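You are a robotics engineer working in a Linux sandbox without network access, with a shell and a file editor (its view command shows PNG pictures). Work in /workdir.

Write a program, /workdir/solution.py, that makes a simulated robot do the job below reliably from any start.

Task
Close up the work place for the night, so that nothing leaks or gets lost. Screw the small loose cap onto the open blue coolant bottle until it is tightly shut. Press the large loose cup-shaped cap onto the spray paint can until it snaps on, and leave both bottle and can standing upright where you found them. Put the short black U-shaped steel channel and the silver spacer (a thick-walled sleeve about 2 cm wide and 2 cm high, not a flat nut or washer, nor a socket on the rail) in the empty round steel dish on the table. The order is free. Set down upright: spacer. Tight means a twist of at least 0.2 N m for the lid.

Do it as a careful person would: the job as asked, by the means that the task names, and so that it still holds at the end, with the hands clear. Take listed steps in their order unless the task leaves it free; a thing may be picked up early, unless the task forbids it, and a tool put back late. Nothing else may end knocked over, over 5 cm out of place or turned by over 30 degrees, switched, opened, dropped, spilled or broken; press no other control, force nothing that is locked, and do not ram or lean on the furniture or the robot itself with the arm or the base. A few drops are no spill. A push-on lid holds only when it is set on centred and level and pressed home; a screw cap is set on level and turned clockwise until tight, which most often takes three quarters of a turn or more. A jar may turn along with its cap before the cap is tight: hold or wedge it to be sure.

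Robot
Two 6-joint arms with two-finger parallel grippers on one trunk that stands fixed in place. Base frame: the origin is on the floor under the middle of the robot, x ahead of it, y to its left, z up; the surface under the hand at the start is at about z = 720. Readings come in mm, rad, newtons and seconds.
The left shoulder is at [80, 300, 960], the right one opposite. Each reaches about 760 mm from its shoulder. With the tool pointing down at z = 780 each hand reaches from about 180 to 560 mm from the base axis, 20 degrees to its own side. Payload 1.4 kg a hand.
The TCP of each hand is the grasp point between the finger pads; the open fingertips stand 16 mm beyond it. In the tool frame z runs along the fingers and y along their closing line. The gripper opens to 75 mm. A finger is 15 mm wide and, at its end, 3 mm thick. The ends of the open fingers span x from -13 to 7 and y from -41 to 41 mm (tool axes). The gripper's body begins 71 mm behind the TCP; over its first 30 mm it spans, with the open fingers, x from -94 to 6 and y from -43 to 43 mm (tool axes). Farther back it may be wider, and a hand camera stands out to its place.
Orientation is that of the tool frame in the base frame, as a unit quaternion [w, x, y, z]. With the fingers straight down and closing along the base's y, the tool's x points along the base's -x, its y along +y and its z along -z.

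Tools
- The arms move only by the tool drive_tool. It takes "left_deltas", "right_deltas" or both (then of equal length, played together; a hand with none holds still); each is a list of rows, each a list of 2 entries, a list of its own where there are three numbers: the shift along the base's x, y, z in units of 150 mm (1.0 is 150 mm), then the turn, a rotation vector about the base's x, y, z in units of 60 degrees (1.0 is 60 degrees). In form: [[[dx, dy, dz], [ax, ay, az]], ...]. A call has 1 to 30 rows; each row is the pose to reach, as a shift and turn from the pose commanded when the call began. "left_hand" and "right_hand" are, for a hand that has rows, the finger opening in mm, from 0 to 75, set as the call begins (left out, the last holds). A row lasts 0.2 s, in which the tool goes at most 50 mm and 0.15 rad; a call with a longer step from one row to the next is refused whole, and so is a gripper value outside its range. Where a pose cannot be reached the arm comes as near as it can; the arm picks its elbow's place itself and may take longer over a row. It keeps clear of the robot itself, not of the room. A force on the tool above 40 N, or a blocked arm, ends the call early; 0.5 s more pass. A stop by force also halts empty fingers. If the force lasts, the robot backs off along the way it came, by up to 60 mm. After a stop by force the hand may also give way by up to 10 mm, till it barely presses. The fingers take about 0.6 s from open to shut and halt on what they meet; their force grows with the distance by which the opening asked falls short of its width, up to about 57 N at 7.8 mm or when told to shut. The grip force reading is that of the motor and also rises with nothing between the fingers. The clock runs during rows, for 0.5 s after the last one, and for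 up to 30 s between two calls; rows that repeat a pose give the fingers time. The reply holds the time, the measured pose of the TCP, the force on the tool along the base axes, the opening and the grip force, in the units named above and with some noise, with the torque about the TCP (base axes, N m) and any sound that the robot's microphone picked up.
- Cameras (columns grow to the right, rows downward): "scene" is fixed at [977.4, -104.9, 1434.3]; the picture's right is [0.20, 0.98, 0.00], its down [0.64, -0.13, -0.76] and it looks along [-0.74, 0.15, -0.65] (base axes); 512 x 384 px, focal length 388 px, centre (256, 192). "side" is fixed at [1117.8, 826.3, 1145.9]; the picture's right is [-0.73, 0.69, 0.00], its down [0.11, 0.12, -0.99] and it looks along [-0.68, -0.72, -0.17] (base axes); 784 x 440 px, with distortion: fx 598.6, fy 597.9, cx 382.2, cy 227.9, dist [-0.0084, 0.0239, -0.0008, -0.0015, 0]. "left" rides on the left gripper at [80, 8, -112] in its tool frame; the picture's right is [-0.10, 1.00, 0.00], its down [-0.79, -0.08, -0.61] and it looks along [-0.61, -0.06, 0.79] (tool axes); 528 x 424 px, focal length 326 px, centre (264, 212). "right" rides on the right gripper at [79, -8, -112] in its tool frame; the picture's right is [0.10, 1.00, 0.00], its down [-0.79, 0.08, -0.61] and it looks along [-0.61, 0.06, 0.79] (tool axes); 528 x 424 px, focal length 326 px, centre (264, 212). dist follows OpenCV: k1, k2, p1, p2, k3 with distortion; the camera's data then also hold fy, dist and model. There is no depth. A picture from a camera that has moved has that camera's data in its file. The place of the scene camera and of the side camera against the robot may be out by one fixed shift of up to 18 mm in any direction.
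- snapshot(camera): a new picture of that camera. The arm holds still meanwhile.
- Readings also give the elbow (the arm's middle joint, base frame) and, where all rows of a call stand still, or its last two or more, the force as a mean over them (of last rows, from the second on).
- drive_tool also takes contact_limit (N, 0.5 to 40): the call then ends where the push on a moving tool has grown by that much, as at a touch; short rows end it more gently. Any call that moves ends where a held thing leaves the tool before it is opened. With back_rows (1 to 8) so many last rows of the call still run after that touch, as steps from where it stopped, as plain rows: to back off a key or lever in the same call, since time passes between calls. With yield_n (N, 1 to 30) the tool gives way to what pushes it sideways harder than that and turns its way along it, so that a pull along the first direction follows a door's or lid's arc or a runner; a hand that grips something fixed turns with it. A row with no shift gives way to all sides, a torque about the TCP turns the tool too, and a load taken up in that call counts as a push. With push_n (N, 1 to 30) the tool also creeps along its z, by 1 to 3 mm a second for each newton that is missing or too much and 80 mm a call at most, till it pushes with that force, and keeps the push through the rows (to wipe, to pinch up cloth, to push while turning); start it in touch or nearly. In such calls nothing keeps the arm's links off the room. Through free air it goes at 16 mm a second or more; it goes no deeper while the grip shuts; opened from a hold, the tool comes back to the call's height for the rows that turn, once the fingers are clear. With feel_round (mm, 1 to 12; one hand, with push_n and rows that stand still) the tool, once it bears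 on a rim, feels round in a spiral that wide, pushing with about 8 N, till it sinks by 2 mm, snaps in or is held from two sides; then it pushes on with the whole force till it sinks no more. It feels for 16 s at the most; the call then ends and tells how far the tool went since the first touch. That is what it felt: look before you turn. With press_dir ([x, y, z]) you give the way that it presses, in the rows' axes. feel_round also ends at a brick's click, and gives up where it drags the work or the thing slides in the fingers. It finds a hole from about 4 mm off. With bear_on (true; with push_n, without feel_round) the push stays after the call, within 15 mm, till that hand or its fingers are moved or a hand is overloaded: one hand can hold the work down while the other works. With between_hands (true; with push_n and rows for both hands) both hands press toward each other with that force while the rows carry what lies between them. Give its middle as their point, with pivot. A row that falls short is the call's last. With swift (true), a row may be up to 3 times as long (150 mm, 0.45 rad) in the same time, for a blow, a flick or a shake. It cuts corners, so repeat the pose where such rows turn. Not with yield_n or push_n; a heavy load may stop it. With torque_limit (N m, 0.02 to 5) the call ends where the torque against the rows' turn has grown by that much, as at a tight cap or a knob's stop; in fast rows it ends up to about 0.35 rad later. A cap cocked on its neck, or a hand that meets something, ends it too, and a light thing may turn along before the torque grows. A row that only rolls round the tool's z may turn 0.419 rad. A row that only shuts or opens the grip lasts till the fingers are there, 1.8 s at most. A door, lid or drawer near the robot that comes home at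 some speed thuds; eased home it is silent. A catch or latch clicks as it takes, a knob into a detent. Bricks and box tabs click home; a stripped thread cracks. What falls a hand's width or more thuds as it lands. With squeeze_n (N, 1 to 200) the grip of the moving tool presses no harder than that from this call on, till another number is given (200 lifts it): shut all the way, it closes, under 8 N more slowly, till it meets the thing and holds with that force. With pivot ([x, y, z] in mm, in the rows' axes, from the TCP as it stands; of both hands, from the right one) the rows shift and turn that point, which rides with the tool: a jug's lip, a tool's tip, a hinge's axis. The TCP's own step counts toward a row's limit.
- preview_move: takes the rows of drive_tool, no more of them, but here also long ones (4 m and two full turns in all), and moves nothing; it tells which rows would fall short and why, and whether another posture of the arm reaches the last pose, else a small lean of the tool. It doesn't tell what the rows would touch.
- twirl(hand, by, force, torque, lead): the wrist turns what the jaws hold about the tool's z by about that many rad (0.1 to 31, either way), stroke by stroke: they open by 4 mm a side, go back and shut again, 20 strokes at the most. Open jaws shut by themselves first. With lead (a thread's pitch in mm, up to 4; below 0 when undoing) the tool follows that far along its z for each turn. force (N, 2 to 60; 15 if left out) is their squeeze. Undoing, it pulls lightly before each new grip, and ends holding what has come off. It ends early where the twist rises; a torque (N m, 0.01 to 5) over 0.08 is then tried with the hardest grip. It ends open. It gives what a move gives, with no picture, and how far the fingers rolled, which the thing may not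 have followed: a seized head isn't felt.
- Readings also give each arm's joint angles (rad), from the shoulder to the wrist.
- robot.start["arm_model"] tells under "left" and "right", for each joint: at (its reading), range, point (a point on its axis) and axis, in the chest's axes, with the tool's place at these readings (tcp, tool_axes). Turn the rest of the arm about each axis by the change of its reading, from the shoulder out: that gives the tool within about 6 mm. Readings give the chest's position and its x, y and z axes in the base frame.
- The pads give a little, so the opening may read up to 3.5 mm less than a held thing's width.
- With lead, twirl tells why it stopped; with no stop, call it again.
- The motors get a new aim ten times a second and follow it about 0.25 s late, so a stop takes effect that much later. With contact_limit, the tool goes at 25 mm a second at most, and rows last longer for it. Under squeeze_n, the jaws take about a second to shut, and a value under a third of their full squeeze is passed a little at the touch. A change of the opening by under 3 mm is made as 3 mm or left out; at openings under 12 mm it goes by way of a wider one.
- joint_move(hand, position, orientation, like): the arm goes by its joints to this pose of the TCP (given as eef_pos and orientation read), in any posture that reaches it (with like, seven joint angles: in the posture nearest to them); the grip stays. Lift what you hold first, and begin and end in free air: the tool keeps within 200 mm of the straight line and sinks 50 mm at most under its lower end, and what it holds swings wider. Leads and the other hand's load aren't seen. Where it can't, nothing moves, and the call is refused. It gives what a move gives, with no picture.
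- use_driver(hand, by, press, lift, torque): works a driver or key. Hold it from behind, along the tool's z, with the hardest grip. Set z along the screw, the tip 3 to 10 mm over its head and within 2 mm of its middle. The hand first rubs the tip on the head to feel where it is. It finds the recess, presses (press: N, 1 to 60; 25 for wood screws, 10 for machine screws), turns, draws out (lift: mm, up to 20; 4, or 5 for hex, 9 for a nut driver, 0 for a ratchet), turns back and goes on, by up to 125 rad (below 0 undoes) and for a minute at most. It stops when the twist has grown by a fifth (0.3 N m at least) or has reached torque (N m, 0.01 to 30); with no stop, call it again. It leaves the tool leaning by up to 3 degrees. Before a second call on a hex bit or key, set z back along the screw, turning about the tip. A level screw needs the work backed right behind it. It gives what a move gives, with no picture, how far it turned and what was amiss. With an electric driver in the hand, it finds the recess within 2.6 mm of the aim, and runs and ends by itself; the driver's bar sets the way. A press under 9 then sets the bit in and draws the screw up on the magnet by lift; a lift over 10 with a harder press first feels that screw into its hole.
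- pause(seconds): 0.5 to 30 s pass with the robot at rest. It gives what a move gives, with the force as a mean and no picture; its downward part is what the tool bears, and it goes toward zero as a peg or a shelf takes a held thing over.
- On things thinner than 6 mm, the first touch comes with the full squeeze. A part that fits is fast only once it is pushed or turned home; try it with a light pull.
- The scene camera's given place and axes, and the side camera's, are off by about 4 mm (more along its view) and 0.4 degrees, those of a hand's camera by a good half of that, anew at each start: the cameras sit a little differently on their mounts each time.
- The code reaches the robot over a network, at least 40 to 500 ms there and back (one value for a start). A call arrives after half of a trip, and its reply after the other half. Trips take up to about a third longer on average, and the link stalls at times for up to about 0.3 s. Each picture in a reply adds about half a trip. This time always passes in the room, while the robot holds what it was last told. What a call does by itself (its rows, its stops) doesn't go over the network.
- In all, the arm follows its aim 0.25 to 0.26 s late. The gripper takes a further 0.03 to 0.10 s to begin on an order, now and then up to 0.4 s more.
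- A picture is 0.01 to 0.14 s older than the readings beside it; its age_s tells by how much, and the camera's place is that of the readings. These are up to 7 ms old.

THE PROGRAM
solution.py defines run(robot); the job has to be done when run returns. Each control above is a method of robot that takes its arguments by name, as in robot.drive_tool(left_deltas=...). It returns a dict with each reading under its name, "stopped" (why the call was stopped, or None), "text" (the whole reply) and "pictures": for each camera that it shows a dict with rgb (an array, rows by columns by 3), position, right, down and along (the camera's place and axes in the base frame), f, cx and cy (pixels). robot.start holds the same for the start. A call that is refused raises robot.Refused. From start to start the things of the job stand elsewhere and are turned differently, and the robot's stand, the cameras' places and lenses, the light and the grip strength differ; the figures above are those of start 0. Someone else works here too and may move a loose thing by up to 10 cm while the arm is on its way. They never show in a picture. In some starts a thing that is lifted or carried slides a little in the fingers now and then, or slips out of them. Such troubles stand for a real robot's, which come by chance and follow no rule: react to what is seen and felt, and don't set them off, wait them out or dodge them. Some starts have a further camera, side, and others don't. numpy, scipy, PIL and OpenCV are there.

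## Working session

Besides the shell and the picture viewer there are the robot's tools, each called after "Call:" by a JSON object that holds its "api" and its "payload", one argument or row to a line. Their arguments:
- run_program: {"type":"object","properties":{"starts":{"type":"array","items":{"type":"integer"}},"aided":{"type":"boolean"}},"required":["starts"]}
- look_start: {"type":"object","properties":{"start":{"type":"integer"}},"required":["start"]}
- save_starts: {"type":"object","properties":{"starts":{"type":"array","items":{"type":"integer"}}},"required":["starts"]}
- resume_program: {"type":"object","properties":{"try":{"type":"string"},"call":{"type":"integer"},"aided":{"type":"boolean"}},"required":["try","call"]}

Start 0 reads:
time: 0.0
left_eef_pos: [306.5, 300.8, 884.5]
left_orientation: [0.002, -0.001, 1.0, -0.003]
left_wrist_force: [0.3, 0.5, 0.2]
left_torque: [-0.01, -0.02, -0.02]
left_width: 75.1
left_grasp_force: 0.0
left_joint angles: [-0.007, 0.138, 0.0, 2.065, 0.934, 1.564, -0.005]
left_elbow: [116.0, 300.1, 1220.9]
right_eef_pos: [393.8, -299.7, 884.3]
right_orientation: [-0.007, -0.005, 1.0, -0.003]
right_wrist_force: [-1.9, 0.4, 0.8]
right_torque: [0.01, -0.02, -0.04]
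right_width: 75.1
right_grasp_force: 0.0
right_joint angles: [0.005, 0.469, 0.0, 1.63, 1.058, 1.578, -0.005]
right_elbow: [199.0, -298.9, 1194.9]
chest position: [-0.1, -0.1, 959.8]
chest axes: [[1.0, 0.0, 0.0], [0.0, 1.0, 0.0], [0.0, 0.0, 1.0]]
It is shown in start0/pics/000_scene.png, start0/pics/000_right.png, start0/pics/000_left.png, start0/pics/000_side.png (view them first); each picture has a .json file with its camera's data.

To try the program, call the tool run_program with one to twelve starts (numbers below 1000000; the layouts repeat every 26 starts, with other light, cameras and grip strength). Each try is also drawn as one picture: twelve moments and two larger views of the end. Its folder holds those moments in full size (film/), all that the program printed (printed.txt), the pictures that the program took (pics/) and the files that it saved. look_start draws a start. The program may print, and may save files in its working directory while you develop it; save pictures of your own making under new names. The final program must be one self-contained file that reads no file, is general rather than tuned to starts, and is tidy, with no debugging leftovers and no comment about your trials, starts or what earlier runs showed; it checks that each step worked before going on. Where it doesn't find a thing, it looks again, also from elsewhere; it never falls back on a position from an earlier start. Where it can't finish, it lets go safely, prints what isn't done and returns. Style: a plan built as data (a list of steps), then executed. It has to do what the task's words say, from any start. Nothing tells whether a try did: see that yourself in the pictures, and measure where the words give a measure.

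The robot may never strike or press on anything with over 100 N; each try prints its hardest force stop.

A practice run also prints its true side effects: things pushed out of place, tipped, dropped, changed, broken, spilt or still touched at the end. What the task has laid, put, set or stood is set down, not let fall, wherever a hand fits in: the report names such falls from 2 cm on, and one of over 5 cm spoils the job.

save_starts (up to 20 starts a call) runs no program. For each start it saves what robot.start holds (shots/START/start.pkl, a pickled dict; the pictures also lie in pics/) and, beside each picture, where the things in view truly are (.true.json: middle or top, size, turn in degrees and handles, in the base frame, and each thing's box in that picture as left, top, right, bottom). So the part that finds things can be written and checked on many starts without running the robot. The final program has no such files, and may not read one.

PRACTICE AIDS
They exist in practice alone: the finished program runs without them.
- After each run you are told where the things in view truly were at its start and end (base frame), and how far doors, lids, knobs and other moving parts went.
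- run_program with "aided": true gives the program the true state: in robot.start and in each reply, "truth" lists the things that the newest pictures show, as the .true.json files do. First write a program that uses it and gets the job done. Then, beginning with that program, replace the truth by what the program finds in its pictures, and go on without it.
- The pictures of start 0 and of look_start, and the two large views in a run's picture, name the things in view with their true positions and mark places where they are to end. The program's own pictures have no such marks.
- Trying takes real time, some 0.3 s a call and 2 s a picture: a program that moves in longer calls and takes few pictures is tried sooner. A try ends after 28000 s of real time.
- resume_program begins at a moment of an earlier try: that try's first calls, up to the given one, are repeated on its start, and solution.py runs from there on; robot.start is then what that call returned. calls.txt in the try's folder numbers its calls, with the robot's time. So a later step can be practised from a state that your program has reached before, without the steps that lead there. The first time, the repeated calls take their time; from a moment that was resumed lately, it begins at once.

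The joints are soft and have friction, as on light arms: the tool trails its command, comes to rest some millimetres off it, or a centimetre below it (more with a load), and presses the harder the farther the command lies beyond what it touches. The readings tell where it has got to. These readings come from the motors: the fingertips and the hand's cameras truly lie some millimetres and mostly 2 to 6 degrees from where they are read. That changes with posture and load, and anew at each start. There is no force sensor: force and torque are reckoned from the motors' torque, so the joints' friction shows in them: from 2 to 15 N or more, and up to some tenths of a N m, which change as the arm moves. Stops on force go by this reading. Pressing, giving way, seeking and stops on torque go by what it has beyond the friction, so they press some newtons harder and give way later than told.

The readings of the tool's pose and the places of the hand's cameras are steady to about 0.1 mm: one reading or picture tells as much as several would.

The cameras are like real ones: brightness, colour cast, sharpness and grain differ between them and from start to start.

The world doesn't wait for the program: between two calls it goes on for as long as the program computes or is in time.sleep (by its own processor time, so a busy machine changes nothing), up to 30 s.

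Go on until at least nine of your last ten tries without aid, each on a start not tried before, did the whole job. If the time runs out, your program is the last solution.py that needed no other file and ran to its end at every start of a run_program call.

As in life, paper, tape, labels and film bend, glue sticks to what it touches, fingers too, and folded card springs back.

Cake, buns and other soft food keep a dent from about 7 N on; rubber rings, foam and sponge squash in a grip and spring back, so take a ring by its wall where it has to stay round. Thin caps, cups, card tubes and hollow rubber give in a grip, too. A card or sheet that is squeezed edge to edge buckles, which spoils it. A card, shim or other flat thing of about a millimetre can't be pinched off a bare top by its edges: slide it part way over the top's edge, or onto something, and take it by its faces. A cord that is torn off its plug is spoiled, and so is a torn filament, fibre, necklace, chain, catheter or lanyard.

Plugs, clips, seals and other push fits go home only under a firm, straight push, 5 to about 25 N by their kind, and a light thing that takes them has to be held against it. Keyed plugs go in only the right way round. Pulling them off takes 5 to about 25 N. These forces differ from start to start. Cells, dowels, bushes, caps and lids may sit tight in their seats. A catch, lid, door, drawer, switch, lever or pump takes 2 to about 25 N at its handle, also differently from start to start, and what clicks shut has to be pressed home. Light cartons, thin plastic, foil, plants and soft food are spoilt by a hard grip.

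```bash
cd /workdir; ls -laR . | head -60; cat start0/pics/*.json; nproc; free -g; python3 -c "import numpy, scipy, cv2, PIL; print(numpy.__version__, scipy.__version__, cv2.__version__, PIL.__version__)"; python3 --version; pip list 2>/dev/null
```

```text
.:
total 16
drwxr-xr-x  4 agent agent 4096 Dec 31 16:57 .
drwxr-xr-x 22 root  root  4096 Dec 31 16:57 ..
drwxr-xr-x  2 agent agent 4096 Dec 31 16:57 pics
drwxr-xr-x  3 agent agent 4096 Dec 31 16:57 start0

./pics:
total 8
drwxr-xr-x 2 agent agent 4096 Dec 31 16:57 .
drwxr-xr-x 4 agent agent 4096 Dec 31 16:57 ..

./start0:
total 12
drwxr-xr-x 3 agent agent 4096 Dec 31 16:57 .
drwxr-xr-x 4 agent agent 4096 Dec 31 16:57 ..
drwxr-xr-x 2 agent agent 4096 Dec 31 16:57 pics

./start0/pics:
total 1360
drwxr-xr-x 2 agent agent   4096 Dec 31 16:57 .
drwxr-xr-x 3 agent agent   4096 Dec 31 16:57 ..
-rw-r--r-- 1 agent agent    197 Jan  1  1970 000_left.json
-rw-r--r-- 1 agent agent 255915 Jan  1  1970 000_left.png
-rw-r--r-- 1 agent agent    197 Jan  1  1970 000_right.json
-rw-r--r-- 1 agent agent 337784 Jan  1  1970 000_right.png
-rw-r--r-- 1 agent agent    194 Jan  1  1970 000_scene.json
-rw-r--r-- 1 agent agent 329541 Jan  1  1970 000_scene.png
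-rw-r--r-- 1 agent agent    276 Jan  1  1970 000_side.json
-rw-r--r-- 1 agent agent 434268 Jan  1  1970 000_side.png
{"position": [227.2, 309.4, 995.3], "right": [0.0956, 0.9955, -0.0045], "down": [0.7846, -0.0726, 0.6158], "along": [0.6126, -0.0624, -0.7879], "f": 326.0, "cx": 264.0, "cy": 212.0, "age_s": 0.051}{"position": [316.4, -308.1, 998.1], "right": [-0.1082, 0.9941, -0.0037], "down": [0.7947, 0.0887, 0.6005], "along": [0.5973, 0.0621, -0.7997], "f": 326.0, "cx": 264.0, "cy": 212.0, "age_s": 0.049}{"position": [977.4, -104.9, 1434.3], "right": [0.205, 0.9788, 0.0], "down": [0.6405, -0.1341, -0.7561], "along": [-0.7401, 0.155, -0.6544], "f": 388.2, "cx": 256.0, "cy": 192.0, "age_s": 0.051}{"position": [1117.8, 826.3, 1145.9], "right": [-0.7273, 0.6864, 0.0], "down": [0.1145, 0.1214, -0.986], "along": [-0.6767, -0.7171, -0.1669], "f": 598.6, "cx": 382.2, "cy": 227.9, "fy": 597.9, "dist": [-0.0084, 0.0239, -0.0008, -0.0015, 0], "model": "radial", "age_s": 0.027}2
               total        used        free      shared  buff/cache   available
Mem:               3           0           3           0           0           3
Swap:              0           0           0
2.3.5 1.16.1 4.12.0 12.3.0
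Python 3.13.15
```

View /workdir/start0/pics/000_scene.png

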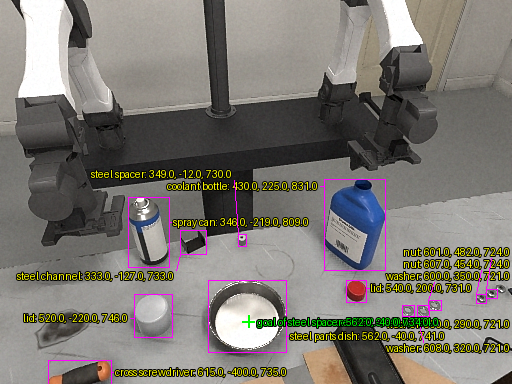

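View /workdir/start0/pics/000_right.png

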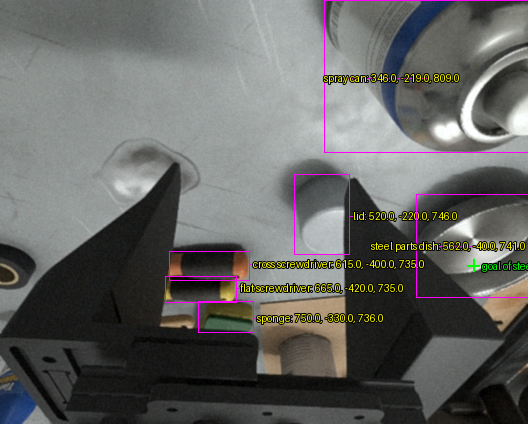

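View /workdir/start0/pics/000_left.png

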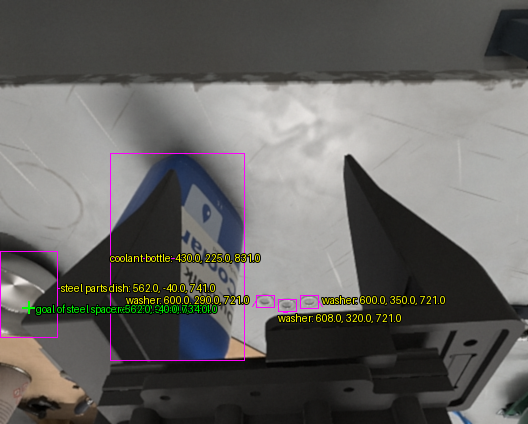

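View /workdir/start0/pics/000_side.png

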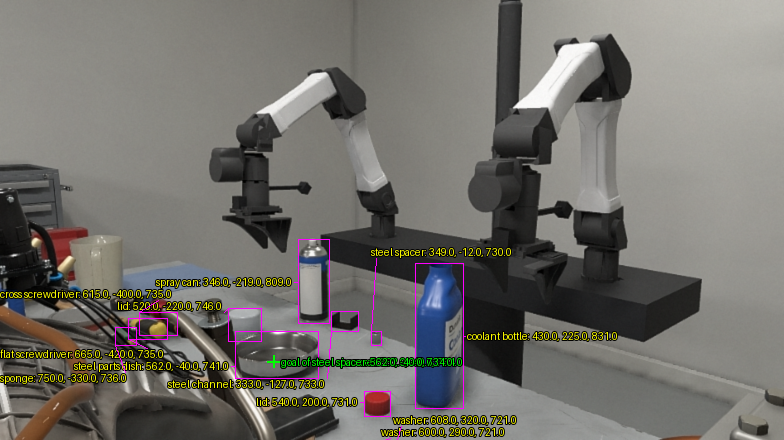

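Call:
{"api": "save_starts", "payload": {
  "starts": [0,1,2,3,4,5,6,7,8,9,10,11,12,13,14,15,16,17,18,19]
}}

```text
shots/0: start.pkl, pics/000_scene.true.json, pics/000_right.true.json, pics/000_left.true.json, pics/000_side.true.json
shots/1: start.pkl, pics/000_scene.true.json, pics/000_right.true.json, pics/000_left.true.json, pics/000_side.true.json
shots/2: start.pkl, pics/000_scene.true.json, pics/000_right.true.json, pics/000_left.true.json, pics/000_side.true.json
shots/3: start.pkl, pics/000_scene.true.json, pics/000_right.true.json, pics/000_left.true.json, pics/000_side.true.json
shots/4: start.pkl, pics/000_scene.true.json, pics/000_right.true.json, pics/000_left.true.json, pics/000_side.true.json
shots/5: start.pkl, pics/000_scene.true.json, pics/000_right.true.json, pics/000_left.true.json, pics/000_side.true.json
shots/6: start.pkl, pics/000_scene.true.json, pics/000_right.true.json, pics/000_left.true.json, pics/000_side.true.json
shots/7: start.pkl, pics/000_scene.true.json, pics/000_right.true.json, pics/000_left.true.json, pics/000_side.true.json
shots/8: start.pkl, pics/000_scene.true.json, pics/000_right.true.json, pics/000_left.true.json, pics/000_side.true.json
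shots/9: start.pkl, pics/000_scene.true.json, pics/000_right.true.json, pics/000_left.true.json, pics/000_side.true.json
shots/10: start.pkl, pics/000_scene.true.json, pics/000_right.true.json, pics/000_left.true.json, pics/000_side.true.json
shots/11: start.pkl, pics/000_scene.true.json, pics/000_right.true.json, pics/000_left.true.json, pics/000_side.true.json
shots/12: start.pkl, pics/000_scene.true.json, pics/000_right.true.json, pics/000_left.true.json, pics/000_side.true.json
shots/13: start.pkl, pics/000_scene.true.json, pics/000_right.true.json, pics/000_left.true.json, pics/000_side.true.json
shots/14: start.pkl, pics/000_scene.true.json, pics/000_right.true.json, pics/000_left.true.json, pics/000_side.true.json
shots/15: start.pkl, pics/000_scene.true.json, pics/000_right.true.json, pics/000_left.true.json, pics/000_side.true.json
shots/16: start.pkl, pics/000_scene.true.json, pics/000_right.true.json, pics/000_left.true.json, pics/000_side.true.json
shots/17: start.pkl, pics/000_scene.true.json, pics/000_right.true.json, pics/000_left.true.json, pics/000_side.true.json
shots/18: start.pkl, pics/000_scene.true.json, pics/000_right.true.json, pics/000_left.true.json, pics/000_side.true.json
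shots/19: start.pkl, pics/000_scene.true.json, pics/000_right.true.json, pics/000_left.true.json, pics/000_side.true.json
```

```bash
cd /workdir; ls -R shots | head -40
```

```text
shots:
0
1
10
11
12
13
14
15
16
17
18
19
2
3
4
5
6
7
8
9

shots/0:
pics
start.pkl

shots/0/pics:
000_left.json
000_left.png
000_left.true.json
000_right.json
000_right.png
000_right.true.json
000_scene.json
000_scene.png
000_scene.true.json
000_side.json
000_side.png
000_side.true.json
```

Call:
{"api": "save_starts", "payload": {
  "starts": [20,21,22,23,24,25,26,27,28,29,30,31,32,33,34,35,36,37,38,39]
}}

```text
shots/20: start.pkl, pics/000_scene.true.json, pics/000_right.true.json, pics/000_left.true.json, pics/000_side.true.json
shots/21: start.pkl, pics/000_scene.true.json, pics/000_right.true.json, pics/000_left.true.json, pics/000_side.true.json
shots/22: start.pkl, pics/000_scene.true.json, pics/000_right.true.json, pics/000_left.true.json, pics/000_side.true.json
shots/23: start.pkl, pics/000_scene.true.json, pics/000_right.true.json, pics/000_left.true.json, pics/000_side.true.json
shots/24: start.pkl, pics/000_scene.true.json, pics/000_right.true.json, pics/000_left.true.json, pics/000_side.true.json
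shots/25: start.pkl, pics/000_scene.true.json, pics/000_right.true.json, pics/000_left.true.json, pics/000_side.true.json
shots/26: start.pkl, pics/000_scene.true.json, pics/000_right.true.json, pics/000_left.true.json, pics/000_side.true.json
shots/27: start.pkl, pics/000_scene.true.json, pics/000_right.true.json, pics/000_left.true.json, pics/000_side.true.json
shots/28: start.pkl, pics/000_scene.true.json, pics/000_right.true.json, pics/000_left.true.json, pics/000_side.true.json
shots/29: start.pkl, pics/000_scene.true.json, pics/000_right.true.json, pics/000_left.true.json, pics/000_side.true.json
shots/30: start.pkl, pics/000_scene.true.json, pics/000_right.true.json, pics/000_left.true.json, pics/000_side.true.json
shots/31: start.pkl, pics/000_scene.true.json, pics/000_right.true.json, pics/000_left.true.json, pics/000_side.true.json
shots/32: start.pkl, pics/000_scene.true.json, pics/000_right.true.json, pics/000_left.true.json, pics/000_side.true.json
shots/33: start.pkl, pics/000_scene.true.json, pics/000_right.true.json, pics/000_left.true.json, pics/000_side.true.json
shots/34: start.pkl, pics/000_scene.true.json, pics/000_right.true.json, pics/000_left.true.json, pics/000_side.true.json
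shots/35: start.pkl, pics/000_scene.true.json, pics/000_right.true.json, pics/000_left.true.json, pics/000_side.true.json
shots/36: start.pkl, pics/000_scene.true.json, pics/000_right.true.json, pics/000_left.true.json, pics/000_side.true.json
shots/37: start.pkl, pics/000_scene.true.json, pics/000_right.true.json, pics/000_left.true.json, pics/000_side.true.json
shots/38: start.pkl, pics/000_scene.true.json, pics/000_right.true.json, pics/000_left.true.json, pics/000_side.true.json
shots/39: start.pkl, pics/000_scene.true.json, pics/000_right.true.json, pics/000_left.true.json, pics/000_side.true.json
```

```bash
cd /workdir; cat shots/0/pics/000_scene.true.json; python3 -c "
import pickle,pprint
d=pickle.load(open('shots/0/start.pkl','rb'))
for k,v in d.items():
    if k=='pictures':
        for c,p in v.items(): print(c,{a:(b.shape if hasattr(b,'shape') and b.ndim>1 else b) for a,b in p.items()})
    else: print(k); pprint.pprint(v,width=200)
"
```

```text
{"time_s": 0.0, "things": [{"name": "coolant bottle", "centre": [430.0, 225.0, 831.0], "size": [117.0, 58.0, 223.0], "yaw": -151.0, "tilt": 0, "foot_top_z": [720.0, 943.0], "box": [324, 179, 385, 270]}, {"name": "spray can", "centre": [346.0, -219.0, 809.0], "size": [66.0, 66.0, 179.0], "yaw": -113.0, "tilt": 0, "foot_top_z": [720.0, 899.0], "box": [128, 197, 169, 267]}, {"name": "steel channel", "centre": [333.0, -127.0, 733.0], "size": [48.0, 34.0, 26.0], "yaw": 113.0, "tilt": 0, "foot_top_z": [720.0, 746.0], "box": [180, 230, 206, 254]}, {"name": "dish", "top": [562.0, -40.0, 734.0], "size": [94.0, 94.0], "yaw": 83.0}, {"name": "steel spacer", "centre": [349.0, -12.0, 730.0], "size": [20.0, 19.0, 20.0], "yaw": -147.0, "tilt": 0, "foot_top_z": [720.0, 740.0], "box": [238, 234, 246, 246]}, {"name": "lid", "centre":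 [520.0, -220.0, 746.0], "size": [66.0, 66.0, 51.0], "yaw": -90.0, "tilt": 0, "foot_top_z": [720.0, 771.0], "box": [134, 294, 172, 337]}, {"name": "cross screwdriver", "centre": [615.0, -400.0, 735.0], "size": [204.0, 34.0, 31.0], "yaw": -86.0, "tilt": 0, "foot_top_z": [720.0, 751.0], "handles": [[611.0, -344.0, 735.0]], "box": [48, 360, 111, 384]}, {"name": "lid", "centre": [540.0, 200.0, 731.0], "size": [40.0, 40.0, 22.0], "yaw": -90.0, "tilt": 0, "foot_top_z": [720.0, 742.0], "box": [346, 280, 366, 302]}, {"name": "flat screwdriver", "centre": [665.0, -420.0, 735.0], "size": [214.0, 34.0, 31.0], "yaw": -83.0, "tilt": 0, "foot_top_z": [720.0, 751.0], "handles": [[658.0, -360.0, 735.0]]}, {"name": "washer", "centre": [600.0, 290.0, 721.0], "size": [24.0, 24.0, 3.0], "yaw": -90.0, "tilt": 0, "foot_top_z": [720.0, 723.0], "box": [402, 305, 414, 316]}, {"name": "washer", "centre": [600.0, 350.0, 721.0], "size": [24.0, 24.0, 3.0], "yaw": -90.0, "tilt": 0, "foot_top_z": [720.0, 723.0], "box": [428, 300, 441, 310]}, {"name": "steel parts dish", "centre": [562.0, -40.0, 741.0], "size": [150.0, 146.0, 42.0], "yaw": 83.0, "tilt": 0, "foot_top_z": [720.0, 762.0], "box": [208, 280, 286, 352]}, {"name": "washer", "centre": [608.0, 320.0, 721.0], "size": [24.0, 24.0, 3.0], "yaw": -90.0, "tilt": 0, "foot_top_z": [720.0, 723.0], "box": [417, 305, 429, 316]}, {"name": "nut", "centre": [607.0, 454.0, 724.0], "size": [19.0, 16.0, 8.0], "yaw": -40.0, "tilt": 0, "foot_top_z": [720.0, 728.0], "box": [476, 294, 486, 303]}, {"name": "nut", "centre": [601.0, 482.0, 724.0], "size": [19.0, 16.0, 8.0], "yaw": -65.0, "tilt": 0, "foot_top_z": [720.0, 728.0], "box": [486, 289, 497, 298]}, {"name": "sponge", "centre": [750.0, -330.0, 736.0], "corners": [[801.0, -313.0, 723.0], [714.0, -289.0, 723.0],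 [699.0, -347.0, 723.0], [786.0, -371.0, 749.0]], "top_z": 752.0}]}stopped
None
text
('time: 0.0\n'
 'left_eef_pos: [306.5, 300.8, 884.5]\n'
 'left_orientation: [0.002, -0.001, 1.0, -0.003]\n'
 'left_wrist_force: [0.3, 0.5, 0.2]\n'
 'left_torque: [-0.01, -0.02, -0.02]\n'
 'left_width: 75.1\n'
 'left_grasp_force: 0.0\n'
 'left_joint angles: [-0.007, 0.138, 0.0, 2.065, 0.934, 1.564, -0.005]\n'
 'left_elbow: [116.0, 300.1, 1220.9]\n'
 'right_eef_pos: [393.8, -299.7, 884.3]\n'
 'right_orientation: [-0.007, -0.005, 1.0, -0.003]\n'
 'right_wrist_force: [-1.9, 0.4, 0.8]\n'
 'right_torque: [0.01, -0.02, -0.04]\n'
 'right_width: 75.1\n'
 'right_grasp_force: 0.0\n'
 'right_joint angles: [0.005, 0.469, 0.0, 1.63, 1.058, 1.578, -0.005]\n'
 'right_elbow: [199.0, -298.9, 1194.9]\n'
 'chest position: [-0.1, -0.1, 959.8]\n'
 'chest axes: [[1.0, 0.0, 0.0], [0.0, 1.0, 0.0], [0.0, 0.0, 1.0]]')
time
0.0
left_eef_pos
[306.5, 300.8, 884.5]
left_orientation
[0.002, -0.001, 1.0, -0.003]
left_wrist_force
[0.3, 0.5, 0.2]
left_torque
[-0.01, -0.02, -0.02]
left_width
75.1
left_grasp_force
0.0
left_joint angles
[-0.007, 0.138, 0.0, 2.065, 0.934, 1.564, -0.005]
left_elbow
[116.0, 300.1, 1220.9]
right_eef_pos
[393.8, -299.7, 884.3]
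right_orientation
[-0.007, -0.005, 1.0, -0.003]
right_wrist_force
[-1.9, 0.4, 0.8]
right_torque
[0.01, -0.02, -0.04]
right_width
75.1
right_grasp_force
0.0
right_joint angles
[0.005, 0.469, 0.0, 1.63, 1.058, 1.578, -0.005]
right_elbow
[199.0, -298.9, 1194.9]
chest position
[-0.1, -0.1, 959.8]
chest axes
[[1.0, 0.0, 0.0], [0.0, 1.0, 0.0], [0.0, 0.0, 1.0]]
scene {'position': array([ 977.4, -104.9, 1434.3]), 'right': array([0.205 , 0.9788, 0.    ]), 'down': array([ 0.6405, -0.1341, -0.7561]), 'along': array([-0.7401,  0.155 , -0.6544]), 'f': 388.2, 'cx': 256.0, 'cy': 192.0, 'age_s': 0.051, 'rgb': (384, 512, 3)}
right {'position': array([ 316.4, -308.1,  998.1]), 'right': array([-0.1082,  0.9941, -0.0037]), 'down': array([0.7947, 0.0887, 0.6005]), 'along': array([ 0.5973,  0.0621, -0.7997]), 'f': 326.0, 'cx': 264.0, 'cy': 212.0, 'age_s': 0.049, 'rgb': (424, 528, 3)}
left {'position': array([227.2, 309.4, 995.3]), 'right': array([ 0.0956,  0.9955, -0.0045]), 'down': array([ 0.7846, -0.0726,  0.6158]), 'along': array([ 0.6126, -0.0624, -0.7879]), 'f': 326.0, 'cx': 264.0, 'cy': 212.0, 'age_s': 0.051, 'rgb': (424, 528, 3)}
side {'position': array([1117.8,  826.3, 1145.9]), 'right': array([-0.7273,  0.6864,  0.    ]), 'down': array([ 0.1145,  0.1214, -0.986 ]), 'along': array([-0.6767, -0.7171, -0.1669]), 'f': 598.6, 'cx': 382.2, 'cy': 227.9, 'fy': 597.9, 'dist': array([-0.0084,  0.0239, -0.0008, -0.0015,  0.    ]), 'model': 'radial', 'age_s': 0.027, 'rgb': (440, 784, 3)}
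arm_model
{'left': {'at': [-0.00611, 0.13858, 0.0, 2.06507, 0.9341, 1.56451, -0.00471],
          'axis': [[0.0, 0.0, -1.0], [-0.0061, 1.0, 0.0], [0.0, 0.0, 0.0], [-0.0061, 1.0, 0.0], [-0.0061, 1.0, 0.0], [1.0, 0.0061, 0.0036], [-0.0037, 0.0063, 1.0]],
          'point': [[60.0, 300.0, -40.9], [80.0, 300.1, 0.0], [80.0, 300.1, 0.0], [116.5, 300.3, 261.5], [349.5, 301.7, 164.9], [389.3, 302.0, 91.1], [349.9, 301.6, 55.6]],
          'range': [[-2.58309, 3.01942], [-1.53589, 2.05949], [0.0, 0.0], [0.03491, 3.05433], [-1.53589, 1.53589], [0.03491, 3.10669], [-2.05949, 2.05949]],
          'slides': [False, False, False, False, False, False, False],
          'tcp': [306.4, 300.7, -75.5],
          'tool_axes': [[-1.0, -0.0014, -0.0037], [-0.0014, 1.0, -0.0063], [0.0037, -0.0063, -1.0]]},
 'right': {'at': [0.00524, 0.46932, 0.0, 1.62961, 1.05715, 1.57725, -0.00489],
           'axis': [[0.0, 0.0, 1.0], [-0.0052, 1.0, 0.0], [0.0, 0.0, 0.0], [-0.0052, 1.0, 0.0], [-0.0052, 1.0, 0.0], [-0.9999, -0.0052, 0.0144], [-0.0144, -0.0066, -0.9999]],
           'point': [[60.0, -300.0, -40.9], [80.0, -299.9, 0.0], [80.0, -299.9, 0.0], [199.4, -299.2, 235.5], [441.2, -298.0, 163.8], [479.7, -297.8, 89.3], [439.7, -298.2, 54.6]],
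           'range': [[-2.58309, 3.01942], [-1.53589, 2.05949], [0.0, 0.0], [0.03491, 3.05433], [-1.53589, 1.53589], [0.03491, 3.10669], [-2.05949, 2.05949]],
           'slides': [False, False, False, False, False, False, False],
           'tcp': [393.8, -299.6, -75.8],
           'tool_axes': [[-0.9998, -0.0102, 0.0144], [-0.0103, 0.9999, -0.0064], [-0.0144, -0.0066, -0.9999]]}}
```

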